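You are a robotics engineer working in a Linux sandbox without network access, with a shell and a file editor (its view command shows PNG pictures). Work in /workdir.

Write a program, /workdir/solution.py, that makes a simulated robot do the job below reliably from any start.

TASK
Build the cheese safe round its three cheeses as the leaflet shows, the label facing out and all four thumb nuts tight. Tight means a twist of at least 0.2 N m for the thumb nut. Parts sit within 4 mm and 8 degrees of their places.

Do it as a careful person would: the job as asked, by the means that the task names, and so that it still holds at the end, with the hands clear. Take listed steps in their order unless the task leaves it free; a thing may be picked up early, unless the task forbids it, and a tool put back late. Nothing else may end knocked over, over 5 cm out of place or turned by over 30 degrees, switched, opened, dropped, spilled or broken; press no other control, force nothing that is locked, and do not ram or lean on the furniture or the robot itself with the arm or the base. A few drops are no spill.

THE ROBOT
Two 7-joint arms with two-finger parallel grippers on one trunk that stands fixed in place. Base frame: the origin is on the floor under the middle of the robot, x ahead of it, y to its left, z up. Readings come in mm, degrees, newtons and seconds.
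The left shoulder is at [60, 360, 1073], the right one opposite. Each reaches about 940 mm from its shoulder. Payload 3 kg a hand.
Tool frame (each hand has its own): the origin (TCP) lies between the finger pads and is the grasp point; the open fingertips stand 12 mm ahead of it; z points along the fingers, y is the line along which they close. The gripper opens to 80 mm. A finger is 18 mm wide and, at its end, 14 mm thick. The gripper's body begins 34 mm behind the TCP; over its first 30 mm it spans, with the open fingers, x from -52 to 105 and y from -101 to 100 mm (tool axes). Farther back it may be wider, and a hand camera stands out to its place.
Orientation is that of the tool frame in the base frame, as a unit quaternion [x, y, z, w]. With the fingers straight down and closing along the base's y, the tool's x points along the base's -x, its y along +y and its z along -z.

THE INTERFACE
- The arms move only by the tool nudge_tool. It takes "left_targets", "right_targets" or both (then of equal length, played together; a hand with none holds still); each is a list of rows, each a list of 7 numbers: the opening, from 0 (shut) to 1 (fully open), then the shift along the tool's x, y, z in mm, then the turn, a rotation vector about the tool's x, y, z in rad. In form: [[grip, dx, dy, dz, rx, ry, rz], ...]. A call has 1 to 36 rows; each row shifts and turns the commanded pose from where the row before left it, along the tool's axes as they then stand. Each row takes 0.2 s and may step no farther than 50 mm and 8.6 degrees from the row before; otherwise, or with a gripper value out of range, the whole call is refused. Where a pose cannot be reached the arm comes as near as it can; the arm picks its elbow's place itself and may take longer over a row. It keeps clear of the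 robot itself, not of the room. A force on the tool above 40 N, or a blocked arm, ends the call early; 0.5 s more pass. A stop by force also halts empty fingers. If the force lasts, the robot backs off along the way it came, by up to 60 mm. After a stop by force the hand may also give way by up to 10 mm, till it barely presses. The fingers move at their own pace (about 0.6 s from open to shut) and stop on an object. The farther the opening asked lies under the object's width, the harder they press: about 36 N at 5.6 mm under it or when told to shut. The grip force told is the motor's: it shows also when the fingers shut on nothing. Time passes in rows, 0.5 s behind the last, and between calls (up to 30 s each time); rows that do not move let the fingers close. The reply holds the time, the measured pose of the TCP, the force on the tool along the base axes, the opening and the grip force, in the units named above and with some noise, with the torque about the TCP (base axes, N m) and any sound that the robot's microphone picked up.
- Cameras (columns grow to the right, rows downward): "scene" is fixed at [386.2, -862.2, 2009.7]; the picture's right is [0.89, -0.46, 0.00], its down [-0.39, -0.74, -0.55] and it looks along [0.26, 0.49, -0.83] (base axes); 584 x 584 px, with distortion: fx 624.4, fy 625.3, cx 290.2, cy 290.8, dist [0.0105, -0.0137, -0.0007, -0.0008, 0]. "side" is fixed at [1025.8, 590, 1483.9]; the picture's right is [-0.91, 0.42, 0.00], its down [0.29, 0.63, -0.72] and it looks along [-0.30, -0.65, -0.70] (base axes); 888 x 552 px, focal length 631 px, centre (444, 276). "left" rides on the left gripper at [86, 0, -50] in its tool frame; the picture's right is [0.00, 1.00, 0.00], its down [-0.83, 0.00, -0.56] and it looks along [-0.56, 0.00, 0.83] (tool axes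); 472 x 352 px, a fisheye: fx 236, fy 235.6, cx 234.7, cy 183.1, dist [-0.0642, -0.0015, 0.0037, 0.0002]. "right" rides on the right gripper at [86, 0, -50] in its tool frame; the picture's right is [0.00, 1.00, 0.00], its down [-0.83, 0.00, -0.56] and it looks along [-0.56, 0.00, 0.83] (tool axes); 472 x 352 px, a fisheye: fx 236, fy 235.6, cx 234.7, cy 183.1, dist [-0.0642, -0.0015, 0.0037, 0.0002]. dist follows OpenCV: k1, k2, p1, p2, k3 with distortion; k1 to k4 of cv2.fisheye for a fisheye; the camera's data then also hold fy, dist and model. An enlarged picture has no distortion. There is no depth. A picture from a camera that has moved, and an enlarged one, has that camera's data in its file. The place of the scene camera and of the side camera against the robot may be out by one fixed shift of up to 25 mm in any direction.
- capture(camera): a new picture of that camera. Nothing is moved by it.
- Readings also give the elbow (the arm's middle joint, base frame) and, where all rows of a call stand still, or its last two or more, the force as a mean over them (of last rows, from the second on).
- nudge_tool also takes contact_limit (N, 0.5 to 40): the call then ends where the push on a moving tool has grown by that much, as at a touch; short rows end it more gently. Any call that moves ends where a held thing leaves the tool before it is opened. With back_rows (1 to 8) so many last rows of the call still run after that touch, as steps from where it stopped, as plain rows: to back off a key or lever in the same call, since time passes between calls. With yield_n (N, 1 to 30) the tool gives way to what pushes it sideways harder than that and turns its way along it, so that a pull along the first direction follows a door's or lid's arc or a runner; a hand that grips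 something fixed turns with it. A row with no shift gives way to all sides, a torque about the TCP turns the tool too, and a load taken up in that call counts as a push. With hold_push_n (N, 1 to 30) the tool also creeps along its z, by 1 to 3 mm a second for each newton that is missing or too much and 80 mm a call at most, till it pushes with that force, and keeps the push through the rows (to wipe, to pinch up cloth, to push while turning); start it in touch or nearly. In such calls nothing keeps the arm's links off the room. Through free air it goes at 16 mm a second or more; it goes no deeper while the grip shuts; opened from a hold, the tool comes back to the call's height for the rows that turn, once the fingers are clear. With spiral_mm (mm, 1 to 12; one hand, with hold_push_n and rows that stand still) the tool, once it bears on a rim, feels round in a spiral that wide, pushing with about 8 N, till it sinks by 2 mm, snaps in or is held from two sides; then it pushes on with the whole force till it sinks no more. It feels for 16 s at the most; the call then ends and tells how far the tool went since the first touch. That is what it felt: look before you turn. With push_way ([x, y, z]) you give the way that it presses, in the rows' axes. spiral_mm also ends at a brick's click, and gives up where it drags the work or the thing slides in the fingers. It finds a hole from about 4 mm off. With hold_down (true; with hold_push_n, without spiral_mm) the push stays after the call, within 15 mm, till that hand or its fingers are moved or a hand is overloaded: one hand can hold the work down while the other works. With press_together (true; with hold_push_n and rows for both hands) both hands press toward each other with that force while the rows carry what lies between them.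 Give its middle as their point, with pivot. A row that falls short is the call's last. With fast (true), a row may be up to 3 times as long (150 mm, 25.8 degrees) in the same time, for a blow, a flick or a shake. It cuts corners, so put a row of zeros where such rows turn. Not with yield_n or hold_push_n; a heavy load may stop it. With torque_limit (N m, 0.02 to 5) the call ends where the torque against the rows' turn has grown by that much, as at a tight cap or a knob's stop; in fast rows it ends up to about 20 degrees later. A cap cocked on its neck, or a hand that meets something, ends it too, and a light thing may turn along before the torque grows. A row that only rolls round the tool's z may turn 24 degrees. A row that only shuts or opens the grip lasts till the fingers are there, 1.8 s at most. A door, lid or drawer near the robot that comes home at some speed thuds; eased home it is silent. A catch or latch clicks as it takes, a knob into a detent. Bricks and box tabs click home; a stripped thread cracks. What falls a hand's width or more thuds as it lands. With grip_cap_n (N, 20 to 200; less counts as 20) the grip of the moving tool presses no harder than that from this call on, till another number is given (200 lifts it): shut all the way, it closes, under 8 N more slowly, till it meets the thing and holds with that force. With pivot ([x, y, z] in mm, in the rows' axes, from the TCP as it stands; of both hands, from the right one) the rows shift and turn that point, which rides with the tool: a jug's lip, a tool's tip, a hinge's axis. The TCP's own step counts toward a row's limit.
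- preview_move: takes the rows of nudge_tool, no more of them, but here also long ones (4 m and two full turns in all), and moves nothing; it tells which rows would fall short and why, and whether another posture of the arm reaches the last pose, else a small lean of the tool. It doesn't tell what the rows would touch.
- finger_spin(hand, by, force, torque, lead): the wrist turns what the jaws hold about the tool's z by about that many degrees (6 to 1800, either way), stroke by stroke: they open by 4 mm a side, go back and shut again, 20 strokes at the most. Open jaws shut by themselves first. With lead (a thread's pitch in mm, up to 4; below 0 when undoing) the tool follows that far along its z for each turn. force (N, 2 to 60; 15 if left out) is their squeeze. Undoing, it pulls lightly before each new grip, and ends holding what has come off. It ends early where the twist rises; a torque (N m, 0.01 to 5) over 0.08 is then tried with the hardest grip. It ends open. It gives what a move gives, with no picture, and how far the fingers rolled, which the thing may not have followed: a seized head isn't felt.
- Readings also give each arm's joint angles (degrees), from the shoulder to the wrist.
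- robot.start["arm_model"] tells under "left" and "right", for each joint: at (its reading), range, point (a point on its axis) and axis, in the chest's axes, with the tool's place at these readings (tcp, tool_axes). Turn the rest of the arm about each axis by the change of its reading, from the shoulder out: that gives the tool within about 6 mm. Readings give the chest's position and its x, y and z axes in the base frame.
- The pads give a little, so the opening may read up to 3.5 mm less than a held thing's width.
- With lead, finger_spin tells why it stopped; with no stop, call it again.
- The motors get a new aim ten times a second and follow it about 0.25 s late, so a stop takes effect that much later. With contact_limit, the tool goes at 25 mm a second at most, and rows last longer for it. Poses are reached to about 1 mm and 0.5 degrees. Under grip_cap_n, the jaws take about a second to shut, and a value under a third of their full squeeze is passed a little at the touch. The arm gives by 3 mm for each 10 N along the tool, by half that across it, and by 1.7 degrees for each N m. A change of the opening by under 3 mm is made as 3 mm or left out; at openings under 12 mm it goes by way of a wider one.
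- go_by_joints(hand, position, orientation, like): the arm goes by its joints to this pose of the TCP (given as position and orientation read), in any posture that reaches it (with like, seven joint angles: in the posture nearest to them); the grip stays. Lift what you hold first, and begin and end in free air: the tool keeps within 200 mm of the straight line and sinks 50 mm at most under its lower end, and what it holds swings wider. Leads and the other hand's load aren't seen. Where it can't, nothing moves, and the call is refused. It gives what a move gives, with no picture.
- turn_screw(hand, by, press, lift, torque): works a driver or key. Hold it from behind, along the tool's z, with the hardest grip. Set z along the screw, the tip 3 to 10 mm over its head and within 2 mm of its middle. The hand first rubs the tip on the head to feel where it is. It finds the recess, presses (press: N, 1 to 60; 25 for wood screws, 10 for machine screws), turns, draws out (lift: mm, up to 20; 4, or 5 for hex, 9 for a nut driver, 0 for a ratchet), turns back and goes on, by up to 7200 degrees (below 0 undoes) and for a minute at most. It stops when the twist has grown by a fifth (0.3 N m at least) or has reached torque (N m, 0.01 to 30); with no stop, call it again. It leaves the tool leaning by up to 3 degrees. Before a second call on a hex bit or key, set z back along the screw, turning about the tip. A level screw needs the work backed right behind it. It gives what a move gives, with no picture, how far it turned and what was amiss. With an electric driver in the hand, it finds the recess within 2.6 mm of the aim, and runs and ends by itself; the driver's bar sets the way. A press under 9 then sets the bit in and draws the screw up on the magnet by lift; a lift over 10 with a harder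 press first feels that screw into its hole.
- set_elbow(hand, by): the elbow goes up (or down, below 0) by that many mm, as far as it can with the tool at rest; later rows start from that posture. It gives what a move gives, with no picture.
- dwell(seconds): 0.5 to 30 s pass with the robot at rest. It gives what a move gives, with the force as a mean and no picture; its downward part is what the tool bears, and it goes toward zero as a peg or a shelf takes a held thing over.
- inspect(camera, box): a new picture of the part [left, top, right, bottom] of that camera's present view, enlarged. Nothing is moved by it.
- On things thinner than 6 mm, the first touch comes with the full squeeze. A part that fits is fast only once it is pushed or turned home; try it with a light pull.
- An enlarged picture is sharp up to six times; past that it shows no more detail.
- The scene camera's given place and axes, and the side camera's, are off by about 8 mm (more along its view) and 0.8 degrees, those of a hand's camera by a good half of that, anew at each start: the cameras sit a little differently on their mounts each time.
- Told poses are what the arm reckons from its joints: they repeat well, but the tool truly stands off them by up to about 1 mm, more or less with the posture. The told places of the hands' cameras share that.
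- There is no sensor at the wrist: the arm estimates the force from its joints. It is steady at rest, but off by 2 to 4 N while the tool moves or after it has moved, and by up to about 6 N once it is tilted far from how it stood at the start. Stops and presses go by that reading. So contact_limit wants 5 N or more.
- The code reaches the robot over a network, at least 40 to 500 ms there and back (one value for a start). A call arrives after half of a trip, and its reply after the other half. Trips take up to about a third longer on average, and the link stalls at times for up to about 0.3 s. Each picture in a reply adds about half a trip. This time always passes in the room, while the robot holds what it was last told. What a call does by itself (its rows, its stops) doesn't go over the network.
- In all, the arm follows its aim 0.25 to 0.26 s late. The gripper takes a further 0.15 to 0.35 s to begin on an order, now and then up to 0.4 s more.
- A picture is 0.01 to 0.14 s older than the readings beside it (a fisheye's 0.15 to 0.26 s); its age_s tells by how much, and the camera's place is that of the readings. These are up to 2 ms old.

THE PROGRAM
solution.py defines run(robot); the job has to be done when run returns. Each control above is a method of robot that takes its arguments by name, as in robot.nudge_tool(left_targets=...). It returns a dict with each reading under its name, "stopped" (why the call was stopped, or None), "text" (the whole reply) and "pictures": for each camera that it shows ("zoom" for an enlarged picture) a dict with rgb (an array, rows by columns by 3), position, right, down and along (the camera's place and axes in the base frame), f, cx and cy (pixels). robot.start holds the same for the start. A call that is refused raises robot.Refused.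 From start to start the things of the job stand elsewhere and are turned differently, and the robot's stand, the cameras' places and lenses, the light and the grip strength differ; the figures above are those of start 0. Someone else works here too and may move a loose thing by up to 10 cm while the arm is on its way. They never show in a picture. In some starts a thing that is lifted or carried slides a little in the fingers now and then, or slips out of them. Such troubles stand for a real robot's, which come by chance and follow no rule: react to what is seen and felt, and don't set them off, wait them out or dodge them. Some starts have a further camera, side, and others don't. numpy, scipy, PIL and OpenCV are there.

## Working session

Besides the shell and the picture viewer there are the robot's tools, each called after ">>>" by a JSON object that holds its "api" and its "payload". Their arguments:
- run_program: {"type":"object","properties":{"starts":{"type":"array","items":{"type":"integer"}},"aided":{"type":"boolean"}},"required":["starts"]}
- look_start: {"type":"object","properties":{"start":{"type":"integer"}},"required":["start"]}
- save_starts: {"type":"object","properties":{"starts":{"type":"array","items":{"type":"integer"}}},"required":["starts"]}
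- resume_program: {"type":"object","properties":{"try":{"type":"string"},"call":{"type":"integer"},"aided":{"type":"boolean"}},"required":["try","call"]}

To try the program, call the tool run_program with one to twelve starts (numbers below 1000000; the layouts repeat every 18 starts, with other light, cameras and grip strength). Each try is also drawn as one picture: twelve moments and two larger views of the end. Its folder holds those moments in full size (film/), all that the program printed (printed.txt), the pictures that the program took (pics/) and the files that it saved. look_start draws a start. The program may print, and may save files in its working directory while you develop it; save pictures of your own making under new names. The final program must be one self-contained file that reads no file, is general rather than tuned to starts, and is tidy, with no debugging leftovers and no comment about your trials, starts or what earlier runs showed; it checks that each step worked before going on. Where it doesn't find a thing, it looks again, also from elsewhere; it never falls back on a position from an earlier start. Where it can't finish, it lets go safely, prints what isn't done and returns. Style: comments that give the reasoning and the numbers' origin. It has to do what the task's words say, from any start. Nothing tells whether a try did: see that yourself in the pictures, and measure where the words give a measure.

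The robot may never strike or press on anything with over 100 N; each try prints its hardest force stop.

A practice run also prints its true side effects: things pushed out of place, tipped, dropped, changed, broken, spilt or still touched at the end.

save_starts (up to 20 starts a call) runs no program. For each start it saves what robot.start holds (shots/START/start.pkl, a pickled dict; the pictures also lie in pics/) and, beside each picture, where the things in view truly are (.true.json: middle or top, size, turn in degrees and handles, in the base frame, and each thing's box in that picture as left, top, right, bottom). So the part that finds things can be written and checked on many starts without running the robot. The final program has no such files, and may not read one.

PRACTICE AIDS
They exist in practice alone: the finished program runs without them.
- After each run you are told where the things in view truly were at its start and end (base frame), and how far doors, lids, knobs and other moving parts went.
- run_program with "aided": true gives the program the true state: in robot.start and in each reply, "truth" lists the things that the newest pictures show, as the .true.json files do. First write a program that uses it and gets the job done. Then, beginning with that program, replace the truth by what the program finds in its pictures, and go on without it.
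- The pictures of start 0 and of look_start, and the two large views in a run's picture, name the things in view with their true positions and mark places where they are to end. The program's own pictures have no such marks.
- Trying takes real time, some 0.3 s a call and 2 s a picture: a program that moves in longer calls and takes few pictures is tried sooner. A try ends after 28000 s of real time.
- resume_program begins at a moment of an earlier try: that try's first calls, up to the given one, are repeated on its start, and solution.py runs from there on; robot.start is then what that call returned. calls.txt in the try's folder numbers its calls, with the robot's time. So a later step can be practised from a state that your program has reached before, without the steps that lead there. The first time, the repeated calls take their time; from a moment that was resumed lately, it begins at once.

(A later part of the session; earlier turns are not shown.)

```bash
cd /workdir; cat dev/bench.py
```

```text
# ----------------------------------------------------------------------------
# The bench: what stands where, and moving among it
# ----------------------------------------------------------------------------

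class Failure(Exception):
    """The job cannot go on."""


def freedom(part):
    if part.hand:
        return SUNK if part.kind == "nut" else GRIPPED_ROUND if part.shape.is_round else GRIPPED
    return STANDING_ROUND if part.shape.is_round and not part.has_fallen else STANDING


# Stances (x, y, z, yaw) of the left and right hand for a look round the table.
# They are high above everything, and far enough apart in yaw to tell a shift
# of the camera on its hand from a shift of what it sees.
LOOK_ROUND = [((590, 250, 1080, 180), (610, -260, 1080, 180)),
              ((660, -20, 1020, 180), (740, -330, 1010, 110)),
              ((720, 90, 1010, 90), (680, -480, 1010, 180)),
              ((720, 330, 1010, 110), (760, -330, 1010, 270))]

# Joint angles at the arms' rest, from the arm model. With the elbow upright, fingers that point forwards and down
# come in line with the forearm, where the wrist flips and runs into its ends; with the elbow to the right they stay 15 degrees off it.
UPRIGHT = [-15, 12, 0, 113, 0, 55, -15]
ELBOW_RIGHT = [80, 47, -90, 107, 50, 79, -45]


class Grip:
    """A way to hold a part: the tool's pose in the part's frame, the part's width there, and how far the
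    fingertips go down beside it. The hand looks from `hover` mm back; the open fingers have `margin` to each side."""

    is_makeshift = False

    def __init__(self, pose, width, depth, hover=45.0, drawback=0.0, settled=None, shut=0.0, margin=6.5):
        self.pose, self.width, self.depth, self.hover, self.drawback = pose, width, depth, hover, drawback
        self.opening, self.shut = width + 2 * margin, shut
        self.settled = pose if settled is None else settled     # once the pads have lined the part up


class Bench(Rig):
    def __init__(self, robot):
        super().__init__(robot)
        self.parts = []
        self.lost = []          # those of them that have to be searched for

    def all_of(self, *kinds):
        return [part for part in self.parts if part.kind in kinds]

    @property
    def base(self):
        return self.all_of("base")[0]

    def built(self):
        return [part for part in self.parts if part.seat is not None]

    def pose_of(self, part):
        return getattr(self, part.hand).pose @ part.pose if part.hand else part.pose

    def in_room(self, arm=None):
        """The parts that stand free, and the one that this arm holds."""
        return [part for part in self.parts if part.hand in (None, arm and arm.name)]

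    def on_base(self, part):
        return (np.abs(apply(inverse(self.base.pose), self.pose_of(part)[:3, 3])[:2]) < self.base.shape.high[:2]).all()

    def cloud(self, without=()):
        """Points on all that stands free; the one on the floor is there for an empty table."""
        return np.vstack([np.zeros(3)] + [apply(p.pose, p.shape.skin) for p in self.in_room() if p not in without])

    def follow(self, leader):
        """The base and what is built on it go together: where one of them is tells where all are."""
        pose = self.base.pose if leader.seat is None else leader.pose @ inverse(leader.seat)
        self.base.pose = placed(*pose[:3, 3], yaw_of(pose))
        for part in self.built():
            part.pose = self.base.pose @ part.seat

    def look(self, arm, part, sigma=None, least=0.45):
        """Enlarge a part and fit its pose. Returns whether it is there; if not, its pose stays as it was.
        A board that has been slid may lag by 20 mm, so its edges are also sought farther off."""
        view, before = self.enlarged(arm, apply(part.pose, part.shape.skin), 10), part.pose
        tries = [(least, ())] + [(0.7, (24, FROM_AFAR))] * (part.kind in ("base", "roof"))
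        for enough, reach in tries if view else ():
            part.pose = placed(*before[:3, 3], yaw_of(before)) if tilt_of(before) < 1 else before
            if fit([view], {part: freedom(part) if sigma is None else sigma}, self.in_room(arm), *reach)[part] > enough:
                return True
        part.pose = before
        return False

    # -- moving

    def way(self, arm, goal, cloud):
        """Straight there if that is clear, but a load only for a short way. Else a load
        is kept low, and an empty hand goes up, across and down, no higher than need be."""
        distance, angle = gap(arm.pose, goal)
        short = not arm.held or np.linalg.norm(goal[:2, 3] - arm.pose[:2, 3]) < 60
        if distance < 15 and angle < 10 or short and is_clear(arm, [arm.aim, goal], cloud):
            return [goal]
        if arm.held:
            route = arm.route([arm.aim, *carry_route(arm, goal, cloud)], 29)
            return [arm.within_reach(pose) for pose in route[1:-1]] + [goal]
        for height in max(arm.aim[2, 3], goal[2, 3]) + np.arange(0, 330, 15):
            up, down = arm.climb(arm.aim, height), arm.climb(goal, height)[::-1]
            if height > 1130 or is_clear(arm, [up[-1], down[0]], cloud):
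                break
        return up[1:] + down

    def travel(self, arm, goal, opening=None, make_room=True):
        """Go there past whatever stands between, while the other arm gets out of the way."""
        if opening is not None:
            arm.opening = opening
        arm.bound_for = goal
        goals, other = {arm: goal}, self.left if arm is self.right else self.right
        if make_room and not other.held and gap(other.pose, other.rest)[0] > 20:
            goals[other] = other.rest
        self.travel_all(goals, 1)

    def travel_all(self, goals, settle):
        """Go to {arm: goal}. An arm that is bound for where the other hand still is, within 300 mm, waits for that."""
        cloud = self.cloud()
        waiting = [arm for arm, other in permutations(goals, 2) if arm.side * (goals[arm][1, 3] - other.pose[1, 3]) < 300]
        for movers in filter(None, ([arm for arm in goals if arm not in waiting], waiting)):
            self.move({arm: self.checked_way(arm, goals[arm], cloud) for arm in movers}, settle=settle)

    def checked_way(self, arm, goal, cloud):
        """With a tilted hand, a way can run the wrist into its ends. Then the fingers turn down half way; or the
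        arm changes over by its joints, so high that its load may sink by 50 mm and still clear the rods."""
        poses = self.way(arm, goal, cloud)
        if max(arm.aim[2, 2], goal[2, 2]) < -np.cos(np.radians(15)) or self.can_follow(arm, poses):
            return poses
        for height, twist in product((960, 1060), (0, 60, -60)):
            up, down = arm.climb(arm.aim, height), arm.climb(goal, height)[::-1]
            place = (up[-1] + down[0])[:3, 3] / 2
            half_way = arm.within_reach(tool_pose(*place, arm.easy_yaw(place) + twist), 20)
            if is_clear(arm, [up[-1], half_way, down[0]], cloud) and self.can_follow(arm, [*up, half_way, *down]):
                return [*up, half_way, *down]
        for height in (1110, 1030):
            if self.can_follow(arm, arm.climb(arm.aim, height)):
                self.move({arm: arm.climb(arm.aim, height)})
                self.go_by_joints(arm, [arm.climb(goal, over)[-1] for over in (1110, 1080, 1140)], UPRIGHT)
                break
        poses = self.way(arm, goal, cloud)
        if not self.can_follow(arm, poses):
            raise Mishap(f"the {arm.name} arm finds no way")
        return poses

    def feel(self, arm, goal, limit=7.0, step=5.0):
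        """Go slowly to the goal and stop at a touch. Returns how far before the goal that came, 0 if none did.
        The stop comes 0.25 s late, which adds about 4 N for each mm of a step: short steps where a touch is likely."""
        stopped = self.play({arm: arm.rows([goal], step) + arm.still(1)}, contact_limit=limit)
        if stopped and "as much as was asked" not in stopped:
            raise Mishap(stopped)
        return gap(arm.pose, goal)[0] if stopped else 0.0

    def take_posture(self, arm, posture=UPRIGHT, slack=45):
        """Passing near the upright, the upper arm winds up bit by bit, which swings the elbow to one side."""
        has_flipped = arm.joints[5] < 0
        if (abs(arm.joints[2] - posture[2]) > slack or has_flipped) and not arm.held:
            self.travel(arm, arm.rest, make_room=False)
            self.go_by_joints(arm, [arm.within_reach(raised(arm.rest, height)) for height in (40, 70, 10)], posture)

    def set_opening(self, arm, opening):
        arm.opening = opening
        self.play({arm: arm.still(1)})

    # -- taking and leaving

    def rate_grips(self, arm, part, grips):
        """The cost of the best grip, and that grip or None. It has most room for the
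        fingers and least turn of the wrist, and hasn't gone wrong before."""
        cloud, best, least = self.cloud([part]), None, np.inf
        for grip in grips:
            tool = part.pose @ grip.pose
            way_in = [tool @ shift(z=-back) for back in np.linspace(grip.hover, 0, 3)]
            if (grip.drawback < least and arm.reaches(tool) and arm.reaches(way_in[0], 2)
                    and table_clearance(tool, grip.opening) > 1):
                room = min(clearance(pose, grip.opening, cloud) for pose in way_in)
                cost = grip.drawback + 40 / max(room, 0.1) + abs(arm.twist(tool)) / 90 + 3 * arm.misses_at(way_in[0]) ** 2
                if room > 1.5 and cost < least and forearm_room(arm, tool[:3, 3], tool[:3, 2], cloud) > 0:
                    best, least = grip, cost
        return least, best

    def best_grip(self, arm, part, grips):
        return self.rate_grips(arm, part, grips)[1]

    def approach(self, arm, part, grips):
        """Look at the part from just before it, again if it isn't quite where it was; then
        bring the open fingers round it. Returns the grip, or None if this arm has none."""
        for _ in range(5):
            grip, before = self.best_grip(arm, part, grips), part.pose
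            if grip is None:
                return None
            self.travel(arm, part.pose @ grip.pose @ shift(z=-grip.hover), grip.opening)
            # A toppled panel shows only its edge from here; the search has seen it better.
            if not (isinstance(part.shape, FlatPanel) or self.look(arm, part)):
                self.lost.append(part)
                raise Mishap(f"the {part.kind} isn't where it was")
            if gap(before, part.pose)[0] < 8 and self.best_grip(arm, part, [grip]):
                self.reach_round(arm, part, grip)
                return grip
        raise Mishap(f"the {part.kind} can't be made out from close by")

    def reach_round(self, arm, part, grip):
        goal = part.pose @ grip.pose
        self.move({arm: [goal @ shift(z=-grip.depth - 5)]})
        if self.feel(arm, goal) > 2.5:
            self.move({arm: [goal @ shift(z=-grip.hover)]})
            raise Mishap(f"the fingers met something on their way round the {part.kind}")

    def close_on(self, arm, part, grip):
        """Shut the fingers and check by their opening that the part is between them."""
        self.set_opening(arm, grip.shut)
        if not arm.pinches(grip):
            width = arm.width
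            self.set_opening(arm, grip.opening)
            self.move({arm: [arm.pose @ shift(z=-grip.hover)]})
            raise Mishap(f"the fingers stopped at {width:.0f} mm, not on the {part.kind}")
        # The pads line the part up across them; along them it stays where it was.
        off = to_step(inverse(arm.pose) @ part.pose @ grip.pose) * (1, 0, 1, 0, 1, 0)
        part.pose, part.hand = from_step(off) @ inverse(grip.settled), arm.name
        arm.held, arm.grip = part, grip

    def take(self, arm, part, grips):
        """Returns the grip, or None if this arm has none."""
        if part.home is None:
            part.home = part.pose
        try:
            grip = self.approach(arm, part, grips)
            if grip:
                self.close_on(arm, part, grip)
        except Mishap:
            if part.has_fallen or isinstance(part.shape, FlatPanel):    # it may lie otherwise than it seemed to
                self.lost.append(part)
            raise
        return grip

    def leave(self, arm):
        """From now on the held part counts as standing where it is."""
        part, arm.held = arm.held, None
        part.pose, part.hand = arm.pose @ part.pose, None

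    def let_go(self, arm):
        if arm.held:
            self.leave(arm)
        self.set_opening(arm, arm.grip.opening)
        self.move({arm: [arm.within_reach(arm.aim @ shift(z=-arm.grip.hover))]}, settle=1)

    def lift(self, arm, height):
        self.move({arm: [arm.within_reach(raised(arm.aim, height))]}, step=20)

    def tool_for(self, arm, pose, height=0.0):
        """Where the tool has to be for the held part to be this high over a pose."""
        return raised(pose, height) @ inverse(arm.held.pose)

    def touch_down(self, arm, pose):
        part = arm.held
        self.travel(arm, self.tool_for(arm, pose, 20))
        if part.kind in PANELS:     # one that hangs askew swings level as it lands
            self.feel(arm, self.tool_for(arm, pose, -6), step=2.0)
        else:
            with suppress(Mishap):  # if it can't be made out in the fingers, it goes all the way by feel
                self.check_hold(arm)
                self.move({arm: [self.tool_for(arm, pose, 5)]})
            self.feel(arm, self.tool_for(arm, pose, -0.7), step=2.0)

    def put_down(self, arm, pose):
        """Set the held part down and see where it has come to rest."""
        part = arm.held
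        self.touch_down(arm, pose)
        self.let_go(arm)
        part.pose = part.home = pose
        if tilt_of(pose) > 1 or part.shape is not SHAPES[part.kind] or not self.look(arm, part):
            self.lost.append(part)
            self.find_lost()

    def view_of_held(self, arm):
        return self.enlarged(arm, apply(self.pose_of(arm.held), arm.held.shape.skin), 16)

    def check_hold(self, arm, sigma=None):
        """See how the part sits in the fingers now. Returns by how many degrees it has swung."""
        part, before = arm.held, arm.held.pose
        if fit_held(self.view_of_held(arm), part, freedom(part) if sigma is None else sigma, self.in_room(arm)) < 0.45:
            part.pose = before
            raise Mishap(f"the {part.kind} doesn't sit in the fingers as it did")
        return gap(before, part.pose)[1]

    def against_table(self, arm, tool):
        """A pose near this one, and on the way to it, with bare table under the held part and behind
        its foot: wood doesn't show against wood. The lines of sight lean by 27 degrees."""
        room, offsets = room_map(self.cloud(), TABLE_AREA), lattice((-200, -200, 0), (260, 400, 0), 20)
        backdrop, places = apply(tool, lattice((-140, -30, 0), (0, 30, 0), 20)), tool[:3, 3] + offsets
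        cost = (1.5 * np.linalg.norm(offsets, axis=1) + 0.5 * np.linalg.norm((places - arm.pose[:3, 3])[:, :2], axis=1)
                + 4 * (110 - room(places)).clip(0))
        return next((frame(offset) @ tool for offset in offsets[np.argsort(cost)]
                     if room(backdrop + offset).min() > 18 and arm.is_at_ease(frame(offset) @ tool)), tool)

    def best_lie(self, arm):
        """How the held part can be set down with the fingers closing level and the hand off the table: as nearly
        upright as can be. A round part rolls to rest from any lean; a tall one has to settle upright, or else lie."""
        part = arm.held
        steady = np.degrees(np.arctan2(0.7 * part.shape.high[1], part.shape.middle[2]))
        attitudes = [tool_pose(0, 0, 0, 0, tilt) @ frame(axes=part.pose[:3, :3]) for tilt in sorted(range(-77, 78), key=abs)]
        for attitude in sorted(attitudes, key=lambda attitude: tilt_of(attitude) // 2.5):
            lean = tilt_of(attitude)
            lie = part.shape.resting(attitude if lean > 2.5 else np.eye(4))
            if ((part.shape.is_round or lean < max(steady, 2.5) or abs(lean - 90) < 2.5)
                    and table_clearance(self.tool_for(arm, shift(800, 0, TABLE) @ lie), arm.grip.opening) > 1):
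                return lie
        raise Failure(f"the {part.kind} can't be set down as it is held")

    def free_spots(self, arm, keep_clear):
        """Poses for the held part, on the table or the slate, the roomiest first. The right arm reaches them too, unless
        the part only has to keep clear of something. One that is going to lie is stood up best with its top to the right."""
        def awkwardness(pose):
            tool = self.tool_for(arm, pose)
            return abs(arm.twist(tool)) + 10 * arm.want_of_bend(tool) + 300 * pose[1, 2] * (tilt_of(pose) > 45)

        part, lie, cloud = arm.held, self.best_lie(arm), self.cloud()
        things, slate = np.vstack([cloud, keep_clear]), self.all_of("slate")[0]
        on_table = lattice((600, -300, TABLE), (800, 300, TABLE), 10)
        on_slate = apply(slate.pose, lattice((-90, 0, SLATE_TOP), (90, 0, SLATE_TOP), 10))
        room = np.r_[room_map(things, ROOM)(on_table).clip(0, 90),
                     room_map(things[things[:, 2] > TABLE + SLATE_TOP + 2], ROOM)(on_slate).clip(0, 75) - 25]
        spots = np.vstack([on_table, on_slate])
        too_far = self.right.spare_reach(spots + 15 * UP) < 15
        merit = (np.minimum(room, spots[:, 0] - 570) - 20 * too_far
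                 - np.linalg.norm(spots - self.pose_of(part)[:3, 3], axis=1) / 30)
        for spot, is_too_far in zip(spots[np.argsort(-merit)], too_far[np.argsort(-merit)]):
            if arm.spare_reach(spot + 15 * UP) > 15 and (len(keep_clear) or not is_too_far):
                for pose in sorted((placed(*spot, yaw) @ lie for yaw in range(0, 360, 30)), key=awkwardness):
                    tool = self.tool_for(arm, pose, 9)
                    way = [raised(tool, 15), *(tool @ shift(z=-back) for back in np.linspace(0, arm.grip.hover, 4))]
                    if not arm.misses_at(tool) and clearance(tool, arm.grip.opening, cloud, part) > 8 and all(
                            arm.reaches(each, 12) and arm.want_of_bend(each) < 15 and clearance(each, 80, cloud) > 8
                            for each in way) and forearm_room(arm, tool[:3, 3], tool[:3, 2], cloud) > 0:
                        yield pose

    def free_spot(self, arm, keep_clear=np.zeros((0, 3))):
        spots = list(islice(self.free_spots(arm, keep_clear), 12))
        if not spots:
            raise Failure(f"there is no room to put the {arm.held.kind} down")
        return next((spot for spot in spots if self.can_follow(arm, [self.tool_for(arm, spot)])), spots[0])

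    # -- things that are not where they were

    def lookout(self, arm, pose):
        """A place to look from, as far over this pose as need be; an empty hand opens wide, so that it hides least."""
        if not arm.held:
            arm.opening = 80.0
        cloud = self.cloud()
        for height in range(60 if arm.held else 0, 300, 20):
            stand = arm.within_reach(raised(pose, height), 20)
            if clearance(stand, arm.span, cloud, arm.held) > 15:
                break
        return stand

    def views_round(self, part, close):
        """Three pictures by the nearer arm: enlarged ones from close by, yet over all loose parts, or wide ones."""
        place = part.middle
        arm = min(self.arms, key=lambda arm: np.linalg.norm(place - arm.shoulder))
        self.take_posture(arm)
        height, views = max(place[2], TABLE + 25) + 130 if close else 1010, []
        for twist in np.array([100, 0, -100]) * (1 if arm.twist(arm.aim) > 0 else -1):
            self.travel(arm, self.lookout(arm, tool_pose(*place[:2], height, arm.easy_yaw(place) + twist) @ shift(50)))
            views.append(self.enlarged(arm, apply(part.pose, part.shape.skin), 25) if close else self.picture(arm))
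        return [view for view in views if view]

    def look_from(self, stances):
        self.travel_all({arm: self.lookout(arm, tool_pose(*stance)) for arm, stance in zip(self.arms, stances)}, 2)
        return [self.picture(arm) for arm in self.arms]

    def search(self, part):
        """Look round the part's last place, then over the whole table, and check each likely place from close by.
        Chance alone gives a support of up to 0.5, so a find under 0.62 is taken only if there is no better one."""
        gone = list(filter(self.on_base, self.in_room())) if part is self.base or part.seat is not None else []
        others = [other for other in self.in_room() if other not in gone + self.lost]
        cargo, best, most = self.built() if part is self.base else [], None, 0.5
        for attempt in range(4):
            if attempt % 2:
                stances = np.add(LOOK_ROUND, np.array([-4, 20, 0, 10]) * (attempt - 1))
                views, area = [view for pair in stances for view in self.look_from(pair)], TABLE_AREA
            else:
                views, area = self.views_round(part, close=False), (part.middle[:2] - 170, part.middle[:2] + 170)
            for guess in islice(likely_places(part, views, area, others, cargo), 3):
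                close = self.views_round(guess, close=True)
                found, support = make_out(guess, close, others, cargo)
                if support > most:
                    best, most = (found.shape, oriented(found, part.pose, close)), support
                if support > 0.62:
                    break
            if most > 0.62 or best and attempt:
                part.shape, part.pose = best
                return self.follow(part)
        raise Failure(f"the {part.kind} is not to be found")

    def find_lost(self):
        while self.lost:
            self.search(self.lost[0])
            self.lost = [part for part in self.lost if part is not self.lost[0]]

    def withdraw(self, arm, least=0):
        """Rise gently, by `least` mm or more, until the hand and its load are clear of everything."""
        def room(pose):
            return min(clearance(pose, arm.span, cloud, arm.held), table_clearance(pose, arm.span, arm.held) + 5)

        cloud = self.cloud(self.lost)
        height = next((height for height in range(least, 200, 5) if room(raised(arm.aim, height)) >= 12), 200)
        for _ in range(3):
            if height >= 3:
                height = self.feel(arm, arm.within_reach(raised(arm.aim, height)), limit=12.0)

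    def get_clear(self):
        """After a mishap: open the empty hands, note what has left the fingers, and rise off the work."""
        self.play({arm: arm.still(2) for arm in self.arms})
        for arm in self.arms:
            is_open = arm.squeeze <= 2
            if arm.held and not arm.pinches(arm.grip):
                self.lost.append(arm.held)
                self.leave(arm)
                is_open = False
            if arm.held or is_open:
                self.withdraw(arm)
            else:
                self.set_opening(arm, arm.grip.opening)
                self.withdraw(arm, int(arm.grip.hover))

    def stand_down(self):
        """Put back whatever is still held, by feel, and take the hands away."""
        with suppress(Mishap, self.robot.Refused):
            self.get_clear()
        for arm in self.arms:
            with suppress(Mishap, Failure, self.robot.Refused):
                if arm.held:
                    spot = arm.held.home
                    tool = self.tool_for(arm, spot)
                    if not arm.reaches(tool) or table_clearance(tool, arm.grip.opening) < 1:
                        spot = self.free_spot(arm)
                    self.travel(arm, self.tool_for(arm, spot, 35), make_room=False)
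                    self.feel(arm, self.tool_for(arm, spot, -10), step=2.0)
                    self.let_go(arm)
                self.travel(arm, arm.rest, make_room=False)
```

```bash
cd /workdir; cat dev/finder.py
```

```text
# ----------------------------------------------------------------------------
# Finding parts whose places are not known
# ----------------------------------------------------------------------------

# Tone and its spread for each material, measured against the table's tone in
# the same camera, which cancels that camera's colour cast and brightness.
COLOURS = {
    "table": ((0.0, 0.0, 0.0), (0.07, 0.07, 0.9)),
    "wood": ((0.35, -0.19, -0.03), (0.07, 0.1, 0.4)),
    "pale wood": ((0.27, -0.07, 0.36), (0.08, 0.09, 0.4)),
    "cream": ((0.14, 0.11, 0.47), (0.08, 0.08, 0.35)),
    "blue": ((-0.15, 0.31, 0.0), (0.13, 0.15, 0.5)),
    "brass": ((0.32, -0.85, 0.0), (0.2, 0.4, 0.9)),
    "white": ((0.12, 0.19, 0.62), (0.09, 0.1, 0.3)),
    "grey": ((0.11, 0.21, -0.05), (0.07, 0.08, 0.3)),
    "orange": ((0.45, -0.36, 0.26), (0.09, 0.11, 0.3)),
    "dark": ((0.11, 0.24, -0.6), (0.08, 0.1, 0.35)),
}


def tone(rgb):
    """Red against green, blue against green, and green, as logarithms."""
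    red, green, blue = np.moveaxis(np.log(rgb + 4), -1, 0)
    return np.stack([red - green, blue - green, green], -1)


def learn_table_tone(view):
    """The table's tone is the commonest one where the table lies in the picture."""
    seen = apply(inverse(view.eye()), lattice((*TABLE_AREA[0], TABLE), (*TABLE_AREA[1], TABLE), 12))
    tones = tone(view.colours(to_pixels(view.lens, seen[view.shows(seen)])[None])[0])
    alike = np.linalg.norm(tones[:, None, :2] - tones[None, ::10, :2], axis=2) < 0.04
    view.camera.table_tone = np.median(tones[alike[:, alike.sum(0).argmax()]], 0)


def likeness(view, rgb, colour):
    middle, width = COLOURS[colour]
    # In a bright picture the colour's red may lie beyond what the sensor can show.
    red, blue, green = view.camera.table_tone + middle
    expected = tone(np.minimum(np.exp(green + np.array([red, 0, blue])) - 4, 245))
    return np.exp(-0.5 * (((tone(rgb) - expected) / width) ** 2).sum(-1))


class Overhead:
    """All views laid onto one level plane. What lies in that plane agrees
    between them; what lies above or below it smears."""

    def __init__(self, views, height, low, high, pitch, colour):
        xs, ys = np.arange(low[0], high[0], pitch), np.arange(low[1], high[1], pitch)
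        self.grid = np.stack(np.meshgrid(xs, ys, height, indexing="ij"), -1)[:, :, 0]
        size = self.grid.shape[:2]
        total, self.colour, self.edges = np.full(size, 1e-9), np.zeros(size), np.zeros((8, *size))
        for view in views:
            seen = apply(inverse(view.eye()), self.grid.reshape(-1, 3))
            pixels = to_pixels(view.lens, seen).reshape(*size, 2)
            distance = np.linalg.norm(seen, axis=1).reshape(size)
            # Near and steep views count most.
            weight = view.usable(pixels) * (seen[:, 2].reshape(size) > 5) * (view.eye()[2, 3] - height) / distance ** 4
            weight *= view.lens["f"] * 1e6
            if weight.max() <= 0:
                continue
            rgb = view.colours(pixels)
            shades = cv2.GaussianBlur(np.log(rgb + 15), (0, 0), 0.7)
            by_x, by_y = np.gradient(shades, axis=(0, 1))
            for k, angle in enumerate(np.arange(8) * np.pi / 8):
                across = np.linalg.norm(by_x * np.cos(angle) + by_y * np.sin(angle), axis=2)
                along = np.linalg.norm(by_y * np.cos(angle) - by_x * np.sin(angle), axis=2)
                strength = np.maximum(across - along, 0)
                self.edges[k] += weight * cv2.dilate(strength / (strength + 0.06), np.ones((2, 2)))
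            self.colour += weight * np.sqrt(likeness(view, rgb, colour))
            total += weight
        self.colour, self.edges = (self.colour / total) ** 2, self.edges / total


def top_face(shape, attitude):
    """Height, inner points, rim points and rim headings of the face that a part shows from above."""
    height = shape.top + attitude[2, 3] if tilt_of(attitude) < 1 else apply(attitude, shape.hull)[:, 2].max()
    if shape.is_round:
        headings = np.arange(24) * np.pi / 12
        rim = shape.high[0] * np.column_stack([np.cos(headings), np.sin(headings)])
        return height, np.vstack([0.7 * rim, 0.35 * rim[::2]]), rim, headings
    points, directions = shape.seen_from(1000 * attitude[2, :3])
    points, directions = apply(attitude, points), directions @ attitude[:3, :3].T
    inner = apply(attitude, skin_of(grown(shape.boxes, -2.0), spacing=4.0))
    inner = inner[np.abs(inner[:, 2] + 2 - height) < 0.5, :2]
    inner = inner[np.linalg.norm(inner, axis=1) >= shape.bore]
    level = np.flatnonzero((np.abs(points[:, 2] - height) < 0.5) & (np.abs(directions[:, 2]) < 0.1))
    level = level[::1 + len(level) // 120]
    headings = np.arctan2(directions[level, 1], directions[level, 0]) + np.pi / 2
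    return height, inner[np.linspace(0, len(inner) - 1, 41).astype(int)], points[level, :2], headings


def candidates(views, shape, low, high, count, attitude=np.eye(4)):
    """Likely poses within an area, with their scores, best first: the part's colour inside
    its top face, edges along that face's rim, and other colours round it and in its bore."""
    height, inner, rim, headings = top_face(shape, attitude)
    half = np.abs(rim).max(0)
    radius, pitch = np.linalg.norm(half), 3.0 if half.min() > 30 else 2.0
    ring = along_edges(rectangle(*(half + 7), 0), half.sum() / 8)[0][:, :2]
    border = int((radius + 12) / pitch) + 1
    plane = Overhead(views, TABLE + height, np.subtract(low, border * pitch), np.add(high, border * pitch),
                     pitch, shape.colour)
    width = plane.colour.shape[1]
    colour, edges = plane.colour.ravel(), plane.edges.reshape(8, -1)
    core = 2 * int(half.min() / pitch) + 1
    cells = np.argwhere(cv2.blur(plane.colour, (core, core))[border:-border, border:-border] > 0.15) + border
    cells = cells @ (width, 1)
    yaws = [0.0] if shape.is_round else np.arange(0, shape.period, min(np.degrees(2 * pitch / radius), 10))
    hollow = 1 - colour[cells] if shape.bore else 1.0

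    def at(points, yaw, among):
        return among[:, None] + np.rint(points @ turn("z", yaw)[:2, :2].T / pitch).astype(int) @ (width, 1)

    scores = np.zeros((len(yaws), len(cells)))
    for row, yaw in zip(scores, yaws):
        filled = hollow * colour[at(inner, yaw, cells)].mean(1) * (1 - 0.8 * colour[at(ring, yaw, cells)].mean(1))
        best = np.argsort(-filled)[:1500]
        bins = np.rint((headings + np.radians(yaw)) * 8 / np.pi).astype(int) % 8
        row[best] = filled[best] * edges[bins, at(rim, yaw, cells[best])].mean(1) ** 2
    found, places = [], plane.grid.reshape(-1, 3)[cells, :2]
    while len(found) < count and scores.size and scores.max() > 0.003:
        row, column = np.unravel_index(scores.argmax(), scores.shape)
        pose = placed(*places[column], TABLE, yaws[row])
        found.append((pose @ attitude, scores[row, column]))
        scores[:, (np.abs((places - places[column]) @ pose[:2, :2]) < 0.8 * half + 8).all(1)] = 0
    return found


class Stencil:
    """Scores poses of a panel by its colour alone: that has to show along the middle of its frame,
    and neither on the gauze nor outside. This finds it from farther off than its edges do."""

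    def __init__(self, shape, views):
        rings = [along_edges(rectangle(shape.high[0] - x, PANEL_HEIGHT / 2 - z, 0), 16)[0]
                 for x, z in ((10, 7), (27, 21), (-7, -7))]
        self.points = np.vstack(rings)[:, [0, 2, 1]] + shape.middle
        self.weights = np.concatenate([np.full(len(ring), weight / len(ring))
                                       for ring, weight in zip(rings, (1, -0.5, -0.5))])
        self.maps = {view: cv2.GaussianBlur(np.sqrt(likeness(view, view.rgb, shape.colour)), (0, 0), 1.5)
                     * view.usable(np.indices(view.rgb.shape[1::-1]).T) for view in views}

    def shades(self, points):
        """For each view, how much of the colour it shows at the points."""
        shades = []
        for view, image in self.maps.items():
            pixels = np.rint(to_pixels(view.lens, apply(inverse(view.eye()), points.reshape(-1, 3)))).astype(int)
            shades.append(image[tuple(pixels[:, ::-1].clip(0, np.array(image.shape) - 1).T)])
        return np.reshape(shades, (-1, *points.shape[:-1]))

    def refined(self, pose):
        """Climb to the best pose nearby, by ever smaller random steps (mm and degrees). Returns it and its score."""
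        middle, random = frame(self.points.mean(0)), np.random.default_rng(0)
        for size in (7, 6, 5, 4, 3, 2.5, 2, 1.5, 1, 1):
            steps = np.vstack([np.zeros(6), random.normal(size=(300, 6)) * spread(*[size] * 6)])
            turns = Rotation.from_rotvec(steps[:, 3:]).as_matrix()
            points = apply(pose @ middle, (self.points - middle[:3, 3]) @ turns.swapaxes(1, 2) + steps[:, None, :3])
            scores = np.sort(self.shades(points) @ self.weights, 0)[-3:].mean(0)    # of the three best views
            pose = pose @ middle @ from_step(steps[np.argsort(scores)[-8:]].mean(0)) @ inverse(middle)
        return pose, scores.max()


def panel_places(shape, views, area, others):
    """Likely poses of a panel at any lean, with their scores. The room over the area is cut into cubes of 6 mm,
    each as solid as three views agree on the panel's colour there, and the stencil is tried all over it."""
    stencil, pitch, border = Stencil(shape, views), 6, 20
    low = np.r_[np.subtract(area[0], border * pitch), TABLE - 2 * pitch]
    size = np.r_[np.subtract(area[1], area[0]) // pitch + 2 * border, 42].astype(int)
    cubes = low + pitch * np.moveaxis(np.indices(size), 0, -1)
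    solid = np.sort(stencil.shades(cubes), 0)[-3:].mean(0) ** 2
    for other in others:
        solid[tuple(np.rint((apply(other.pose, other.shape.skin) - low) / pitch).astype(int).clip(0, size - 1).T)] = 0
    solid, cubes, strides = solid.ravel(), cubes.reshape(-1, 3), (size[1] * size[2], size[2], 1)
    feet = np.arange(solid.size).reshape(size)[border:-border, border:-border, 2:9:2].ravel()     # up to 36 mm high
    found, places = [], []
    for lean, yaw in product(range(0, 91, 15), range(0, 360, 10)):
        attitude = shape.resting(turn("z", yaw) @ turn("x", lean))
        offsets = np.rint(apply(attitude, stencil.points) / pitch).astype(int) @ strides
        some = feet[np.argpartition(-solid[feet[:, None] + offsets[stencil.weights > 0][::3]].sum(1), 100)[:100]]
        scores = solid[some[:, None] + offsets] @ stencil.weights
        found += [(frame(cubes[some[i]]) @ attitude, scores[i]) for i in np.argsort(-scores)[:5]]
    for pose, _ in sorted(found, key=lambda pair: -pair[1]):
        if len(places) < 6 and all(np.linalg.norm(apply(pose - other, shape.middle)) > 25 for other in places):
            places.append(pose)
    return [stencil.refined(pose) for pose in places]


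def nearest_turn(pose, yaw, period):
    """The same placing of a part that repeats every `period` degrees, turned as near to `yaw` as it can be."""
    return pose @ turn("z", period * round(wrap(yaw - yaw_of(pose)) / period))


def sighting(view, part):
    """The edges of a board in the view of a camera that may sit far off its told place."""
    best, best_support = None, 0.72
    # A camera that sits higher or lower sees the board smaller or larger.
    for lift in (0, -6, 6, -12, 12, -18, 18):
        for pose, _ in candidates([view], part.shape, part.place[:2] - 50, part.place[:2] + 50, 1, shift(z=lift)):
            seen = Part(part.kind, nearest_turn(pose, yaw_of(part.pose), 180))
            found = fit([view], {seen: UNBOUND}, reach=6, widths=FROM_AFAR)[seen]
            if found > best_support:
                best, best_support = traces_of([view], [seen], [], 0.6)[0], found
                best.part = part
        if best_support > 0.86:
            break
    return best


def calibrate(traces):
    """Find how the cameras sit on the hands from sightings of the base and the
    roof. Returns the sightings that agree with each other."""
    traces = list(traces)
    while traces:
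        priors = {t.part: (t.part.pose, STANDING) for t in traces}
        for window in (300, 30, 3):
            for trace in traces:
                trace.window = window
            solve(traces, priors, calibrate=True)
        worst = max(traces, key=lambda t: np.linalg.norm(t.view.error[:3, 3]))
        if np.linalg.norm(worst.view.error[:3, 3]) < 1.0:    # the arm itself errs by up to 1 mm
            break
        traces.remove(worst)
    return traces


def best_views(part, views, count=3):
    """The views that show the part largest."""
    def size(view):
        seen = apply(view.seen_pose(part), part.shape.skin[::5])
        return (view.shows(seen) * view.lens["f"] ** 0.5 / np.linalg.norm(seen, axis=1) ** 2).sum()
    return sorted(views, key=size)[-count:]


def overlaps(part, others):
    """Does it take up room that others have? The box round a turned body has empty corners, 0.3 radii deep; the
    lie of a part that has toppled or is propped up is known to about 4 mm. The base is solid only under its recess."""
    shape = part.shape
    depth = 1 + 0.3 * shape.high[0] if shape.is_round else 4.0 if tilt_of(part.pose) > 3 else 2.5
    spared = 6 if isinstance(shape, FlatPanel) else 0   # points where it leans on something
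    for other in others:
        for points, inset in (other.shape.skin, 0), (other.shape.core, 3):
            solid = points[points[:, 2] < FLOOR - 2] if other.kind == "base" else points
            distances = box_distances(apply(inverse(part.pose) @ other.pose, solid), shape.bulk)
            if other.kind != "stand" and (distances < inset - depth).sum() > spared:
                return True
    return False


def ground_at(place, others):
    """The height of the highest flat thing at a place."""
    heights = [TABLE]
    for other in others:
        spot = apply(inverse(other.pose), place)[:2]
        heights += [other.place[2] + (STAND_FLOOR if other.kind == "stand" else high[2])
                    for low, high in other.shape.boxes if ((low[:2] < spot) & (spot < high[:2])).all()]
    return max(heights)


def ways_to_rest(guess, others):
    """Poses in which a part may rest about there, level or propped up by something, each with its freedom.
    A loose fit finds edges more easily, so it comes with a margin by which it has to be better."""
    shape, yaw, ground = guess.shape, yaw_of(guess.pose), ground_at(guess.middle, others)
    if isinstance(shape, FlatPanel):    # its lean is roughly known
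        poses = [guess.pose, raised(guess.pose, TABLE - apply(guess.pose, shape.hull)[:, 2].min())]
        if tilt_of(guess.pose) < 15:
            poses.append(placed(*guess.middle[:2], TABLE, yaw))
        if tilt_of(guess.pose) > 60 and guess.kind == "short panel":    # it is easily mistaken by a quarter turn
            poses.append(guess.pose @ frame(shape.middle) @ turn("y", 90) @ frame(-shape.middle))
        return [(pose, LEANING, 0) for pose in poses]
    if shape.is_round:
        level = [np.eye(4), turn("x", 180)]
        propped = [np.eye(4)] + [turn("z", heading) @ turn("x", 100) for heading in range(0, 360, 30)]
    else:
        quarters = 4 if shape.bore else 1       # a post's grooves are easily mistaken
        level = [turn("z", 90 * quarter) @ turn("x", 90 * guess.has_fallen) for quarter in range(quarters)]
        propped = [turn(axis, degrees) @ lie for lie in level[:2] for axis in "xy" for degrees in (-20, -8, 8, 20)]
    # Over the base, a part may also have dropped into its seat or be caught on the rods.
    seats = TABLE + np.array([FLOOR, EAVES, ROD_TOP - 6, ROD_TOP]) if max(ground, guess.place[2]) > TABLE + 15 else []
    if guess.kind in PANELS:    # it can't stand on anything high
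        ground, seats = min(ground, TABLE + DECK), []
    return [(placed(*guess.middle[:2], height, yaw) @ shape.resting(attitude), sigma, margin)
            for attitudes, heights, sigma, margin in ((level, {TABLE, ground, *seats}, STANDING, 0),
                                                      (propped, {TABLE, ground}, PROPPED, 0.08))
            for attitude, height in product(attitudes, heights)]


def make_out(guess, views, others, cargo):
    """Fit a part in each way in which it may rest. Returns the best fit and its
    support. The cargo is what is built on the part and hides some of it."""
    shape, fits = guess.shape, []
    reach = 4 if isinstance(shape, FlatPanel) else 8 if shape.is_round else 14
    for pose, sigma, margin in ways_to_rest(guess, others):
        part = Part(guess.kind, pose, shape=shape)
        hiding = others + [Part(each.kind, pose @ each.seat) for each in cargo]
        support = fit(views, {part: sigma}, hiding, reach, FROM_AFAR)[part]
        if apply(part.pose, shape.hull)[:, 2].min() > TABLE - 6 and not overlaps(part, others):
            fits.append((part, support - margin))
    return max(fits, key=lambda found: found[1], default=(guess, 0.0))


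def likely_places(part, views, area, others, cargo):
    """Where a missing part may be, standing or toppled, likeliest first."""
    kind = part.kind
    ways = [(SHAPES[kind], np.eye(4))]
    if kind == "post":
        ways.append((TOPPLED[kind], TOPPLED[kind].resting(turn("x", 90))))
    heights = {0, 16, 16 * min(round((part.place[2] - TABLE) / 16), 10)}    # no higher than the rods
    found = [(Part(kind, pose, shape=shape), score) for (shape, attitude), height in product(ways, heights)
             for pose, score in candidates(views, shape, *area, 7, raised(attitude, height))]
    if kind in PANELS:          # these come first; other things score up to about 0.3
        found += [(Part(kind, pose, shape=TOPPLED[kind]), 1 + score)
                  for pose, score in panel_places(SHAPES[kind], views, area, others) if score > 0.3]
    if not part.has_fallen:     # right below, in its slot or seat, it hardly stands out
        found.append((Part(kind, placed(*part.place, yaw_of(part.pose))), 0.2))
    tried = [other for other in others if other.kind == kind]
    for guess, _ in sorted(found, key=lambda pair: -pair[1])[:24]:
        if not any(np.linalg.norm((guess.middle - other.middle)[:2]) < 10 and guess.shape is other.shape
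                   for other in tried):
            tried.append(guess)
            guess, support = make_out(guess, best_views(guess, views), others, cargo)
            if support > 0.4:
                yield guess


def bluntness(views, panel):
    """A panel's two lower corners are cut off by 3 mm: right in them, the colour isn't that of the wood farther in."""
    changes = []
    for view, end in product(views, (-1, 1)):
        pose = view.seen_pose(panel)
        face = 3 * np.sign(inverse(pose)[1, 3])
        pair = apply(pose, [(end * (panel.shape.high[0] - inward), face, inward) for inward in (0.8, 4)])
        if view.shows(pair).all():
            corner, wood = np.log(view.colours(to_pixels(view.lens, pair)[None])[0] + 15)
            changes.append(np.linalg.norm(corner - wood))
    return np.mean(changes or [0.5])


def oriented(found, last, views):
    """The outline doesn't tell a part's front, so it counts as having turned as little as can be since its
    last pose. A panel that lies has its foot at the blunter corners, a post at the end nearer to where that was."""
    if found.shape is SHAPES[found.kind] or found.kind in PANELS and tilt_of(found.pose) < 60:
        return nearest_turn(found.pose, yaw_of(last), found.shape.period)
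    ends = found.pose, found.pose @ shift(z=found.shape.high[2]) @ turn("y", 180)
    if found.kind in PANELS:
        return max(ends, key=lambda end: bluntness(views, Part(found.kind, end)))
    return min(ends, key=lambda end: gap(end, last)[0])
```

```bash
cd /workdir; cat dev/lg; dev/lg 021_start54 8 9 210 | cut -c1-210 | head -120
```

```text
#!/bin/bash
# lg RUN from to [width]
awk "/===== $2 /{p=1} /===== $3 /{p=0} p" /workdir/runs/$1/log.txt | grep '^\[' | sed 's/{.contact_limit.: \([0-9]*\).0}/CL\1/; s/stopped nudge_tool.*as was asked.*/STOP/; s/ M\[[^]]*\]//g; s/  */ /g' | cut -c1-${4:-150}
[125 235] ===== 8 post 1
[126 240] play r18 [626.3 130.1 907.9 237.23 0.01 0.26] w39.0 g0.0 F[-1.1 1.2 -0.7] 
[127 240] fit post sup 0.97 d [ 0.64 -1.35 -0.12 -0.02 0.01 -0.29] at [627.52 130.23 739.62 56.85 0.02]
[128 242] play r1 [627.1 130.1 888.1 236.72 -0.01 -0.26] w39.0 g0.1 F[-0.5 2.4 0.5] 
[129 244] play r7 [627.5 130.3 861.9 236.72 -0.01 -0.26] w39.0 g0.1 F[0.3 2.7 1.6] CL7 
[130 245] play r1 [627.3 130.3 862.1 236.72 -0.1 0.05] w26.1 g28.6 F[0.4 2.7 1.4] 
[131 247] play r2 [627. 130.1 885.8 236.72 -0.15 0.21] w26.1 g28.7 F[-1.4 0. 0.5] 
[132 253] play r27 [ 801.3 -226.8 1055.7 270. -0.08 -0.08] w26.1 g28.4 F[-2.7 0.7 -1.4] 
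[133 253] hold post sup 0.98 d(tool) [-0.33 -0.18 -0.31 -0.04 0.02 0.09] at [ -0.12 -0.09 122.17 -0.21 -0.06 -179.92]
[134 259] play r20 [ 761.5 -547.6 1041.3 270.49 -0.33 -0.32] w26.1 g29.0 F[-3.5 1.8 -0.1] 
[135 259] fit base sup 0.93 d [-0.14 0.05 0.41 -0.02 -0.05 -0.03] at [ 690.27 -452.07 740.41 -89.97 0.05]
[136 261] play r2 [ 760.4 -546.9 1031.7 270. -0.08 0.24] w26.1 g29.5 F[-1.8 -0.8 0.6] 
[137 263] play r8 [ 760.7 -547.1 1022.4 270. -0.08 0.24] w26.1 g29.1 F[-1.1 0. 2. ] CL6 
[138 270] STOP
[138 270] play r28 [ 760.8 -547.1 895.4 270. -0.08 0.24] w25.4 g29.0 F[-1.9 1.4 4.9] CL7 
[139 271] play r1 [ 760.8 -547. 897. 270. -0.08 0.24] w25.4 g29.2 F[-1.1 1.5 1.1] 
[140 272] play r3 [ 760.6 -547.7 889.6 270. -0.08 0.24] w25.4 g29.6 F[-0.8 2.4 3.9] CL7 
[141 274] STOP
[141 274] play r11 [ 760.5 -547.7 889.6 270. -0.08 0.24] w25.4 g29.1 F[-0.8 2.1 3. ] CL6 
[142 277] play r13 [ 759.7 -547.3 889.5 270.16 -0.41 -0.57] w25.4 g29.1 F[-1.5 1.9 2.1] 
[143 279] STOP
[143 279] play r11 [ 759.6 -547.1 889.5 270.16 -0.32 -0.16] w25.4 g28.7 F[-0.5 1.5 -0.1] CL6 
[144 282] play r13 [ 759.7 -547.4 889.5 270.16 -0.08 -0.08] w25.4 g28.8 F[-2.4 0.8 4.3] 
[145 284] STOP
[145 284] play r10 [ 759.9 -547.4 889.4 270.16 -0. 0. ] w25.4 g28.9 F[-1.9 0.7 1.6] CL6 
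[146 288] play r13 [ 759.7 -547.3 889.5 270.08 -0.16 0. ] w25.4 g28.4 F[-3.3 1.8 4.2] 
[147 289] STOP
[147 289] play r11 [ 759.8 -547.5 889.5 270.16 -0.08 0.08] w25.4 g28.8 F[-2.8 1.6 1.8] CL6 
[148 293] play r13 [ 760.7 -547.5 889.7 270.16 -0.32 -0.16] w25.4 g29.3 F[-2.6 0.9 3.3] 
[149 295] STOP
[149 295] play r11 [ 760.8 -547.5 889.6 270.16 -0.16 0. ] w25.4 g28.9 F[-1.6 1. -0.4] CL6 
[150 298] play r13 [ 759.3 -547.2 889.7 270.16 -0.41 0.08] w25.4 g28.9 F[-1.9 1.3 4. ] 
[151 300] STOP
[151 300] play r11 [ 759.5 -547.1 889.7 270.16 -0.32 0.16] w25.4 g28.9 F[-1. 1.3 1.8] CL6 
[152 304] play r13 [ 760.4 -547.5 889.6 270.08 0.08 -0.24] w25.4 g28.6 F[-2.7 0.7 2.8] 
[152 304] PRINT Starting the step again: the post doesn't go into its socket.
[153 305] play l2 [ 639.9 470. 1019.9 180.11 -0.23 0. ] w80.0 g0.1 F[-0.5 1. -0.3] r2 [ 760.1 -547.5 889.6 270.16 0.08 -0.24] w25.4 g29.2 F[-1.6 0.2 3.7] 
[154 312] play r32 [ 760.1 -547.4 1043.1 270.16 -0. -0.16] w25.4 g28.8 F[ 0.5 0.3 -1.7] CL12 
[155 315] play r9 [ 726.6 -486.4 1069.4 316.67 0.32 0.13] w25.4 g28.5 F[-1.1 0.3 0.7] 
[157 320] play r16 [ 650.4 -481.6 1069.9 216.73 0.22 -0.07] w25.4 g28.7 F[ 1.2 -0.7 1.6] 
[159 324] play r16 [ 667.9 -407.4 1070. 117.07 -0.04 -0.16] w25.4 g28.6 F[-2.3 0.1 -0.6] 
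[160 324] make_out wide base sup 0.65 middle [ 690.48 -452.36 823.12] yaw -90 tilt 0 up [ 0. -0. 1.]
[161 333] play r3 [ 668.1 -407.8 1013.4 116.66 0.02 -0.26] w25.4 g28.5 F[-0.2 0.5 0.8] 
[163 338] play r16 [ 649.7 -482.3 1012.6 216.36 0.11 -0.04] w25.4 g28.9 F[-2.4 0.6 1. ] 
[165 343] play r16 [ 727.3 -486.2 1012.9 316.57 -0. 0. ] w25.4 g29.1 F[-2.3 0.1 -0.6] 
[166 343] make_out close base sup 0.71 middle [ 690.72 -452.26 823.14] yaw -90 tilt 0 up [-0. -0. 1.]
[167 354] play r20 [ 799.2 -227.9 1056.1 270.49 -0. 0. ] w25.4 g28.9 F[-1.6 2.2 0. ] 
[168 354] hold post sup 0.98 d(tool) [-0.48 0.02 13.65 0.01 -0.23 0.01] at [ -1.1 -0.1 135.82 0.15 -0.04 -179.91]
[169 359] play r20 [ 760.9 -548. 1056.5 270.08 0.08 0.24] w25.4 g28.9 F[-0.9 1.1 0.4] 
[170 359] fit base sup 0.93 d [-0.04 0.05 0.43 0.01 -0.04 0.02] at [ 690.66 -452.21 740.43 -89.97 0.04]
[171 361] play r2 [ 760.5 -547.9 1045.4 270.08 0.08 0.24] w25.4 g29.0 F[-1.5 1.3 0.5] 
[172 364] play r8 [ 760.7 -548. 1036.4 270.16 -0.08 -0.24] w25.4 g29.2 F[-1. -0.2 0.9] CL6 
[173 370] play r28 [ 760.6 -548.1 901.4 270.08 0.08 0.24] w25.4 g29.1 F[-1.3 0.4 0.9] CL7 
[174 373] STOP
[174 373] play r10 [ 761.2 -548. 895.5 270.08 0.08 0.24] w25.4 g29.0 F[-1.2 1.2 1.8] CL6 
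[175 376] play r13 [ 759.6 -548.3 894.8 270.16 -0. -0.32] w25.4 g29.2 F[-1.3 1.9 0.6] 
[176 378] play r6 [ 759.9 -548.1 889.9 270.16 0.16 -0. ] w25.4 g28.6 F[-2. -0.5 3.1] CL6 
[177 379] play r1 [ 760. -548.4 888.8 270.16 0.16 -0. ] w38.6 g0.1 F[-1.2 -0.9 1.2] 
[178 381] play r3 [ 760.6 -547.8 934.1 270.16 0.16 -0. ] w38.6 g0.0 F[-0.7 0.1 1. ] 
[179 381] fit post sup 0.97 d [-0.05 -0.36 -0.78 0.08 -0.11 -0.07] at [ 761.07 -547.23 753.65 89.95 0.13]
[180 384] play r5 [ 690.2 -400.6 890. 270. 0.08 0.08] w80.0 g0.0 F[-1. 2.7 0.3] 
[181 384] fit goat cheese sup 1.00 d [ 1.58 -0.64 -0.16 -0. 0. -0. ] at [ 690. -401.79 765.07 -89.97 0. ]
[182 386] play r3 [ 690.5 -452.4 850.5 270. -0. 0.16] w80.0 g0.1 F[-1.2 1.1 -2.7] 
[183 386] fit ashed cheese sup 0.77 d [-4.09 0.42 0.2 0. -0.01 -0. ] at [ 691.08 -448.12 765.43 -89.97 0.01]
[184 386] fit base sup 0.96 d [ 0.05 -0.08 0.05 -0.03 0.04 -0.07] at [ 690.58 -452.27 740.05 -90.05 0.05]
[185 389] play r8 [ 690.6 -452.6 960.1 219.99 -0.15 -0.07] w80.0 g0.0 F[-0.7 1.5 0.2] 
[186 389] fit ashed cheese sup 0.91 d [-2.51 0.94 0.07 -0.01 -0.01 0. ] at [ 691.53 -449.75 764.91 -90.05 0.02]
[187 392] play r8 [ 690.4 -504.2 890.5 270.08 -0. -0.32] w80.0 g0.1 F[-0.7 3. 1.3] 
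[188 392] fit washed cheese sup 0.96 d [ 0.26 -0.15 -0.24 0. 0.02 -0. ] at [ 690.39 -504.53 764.6 -90.05 0.02]
```

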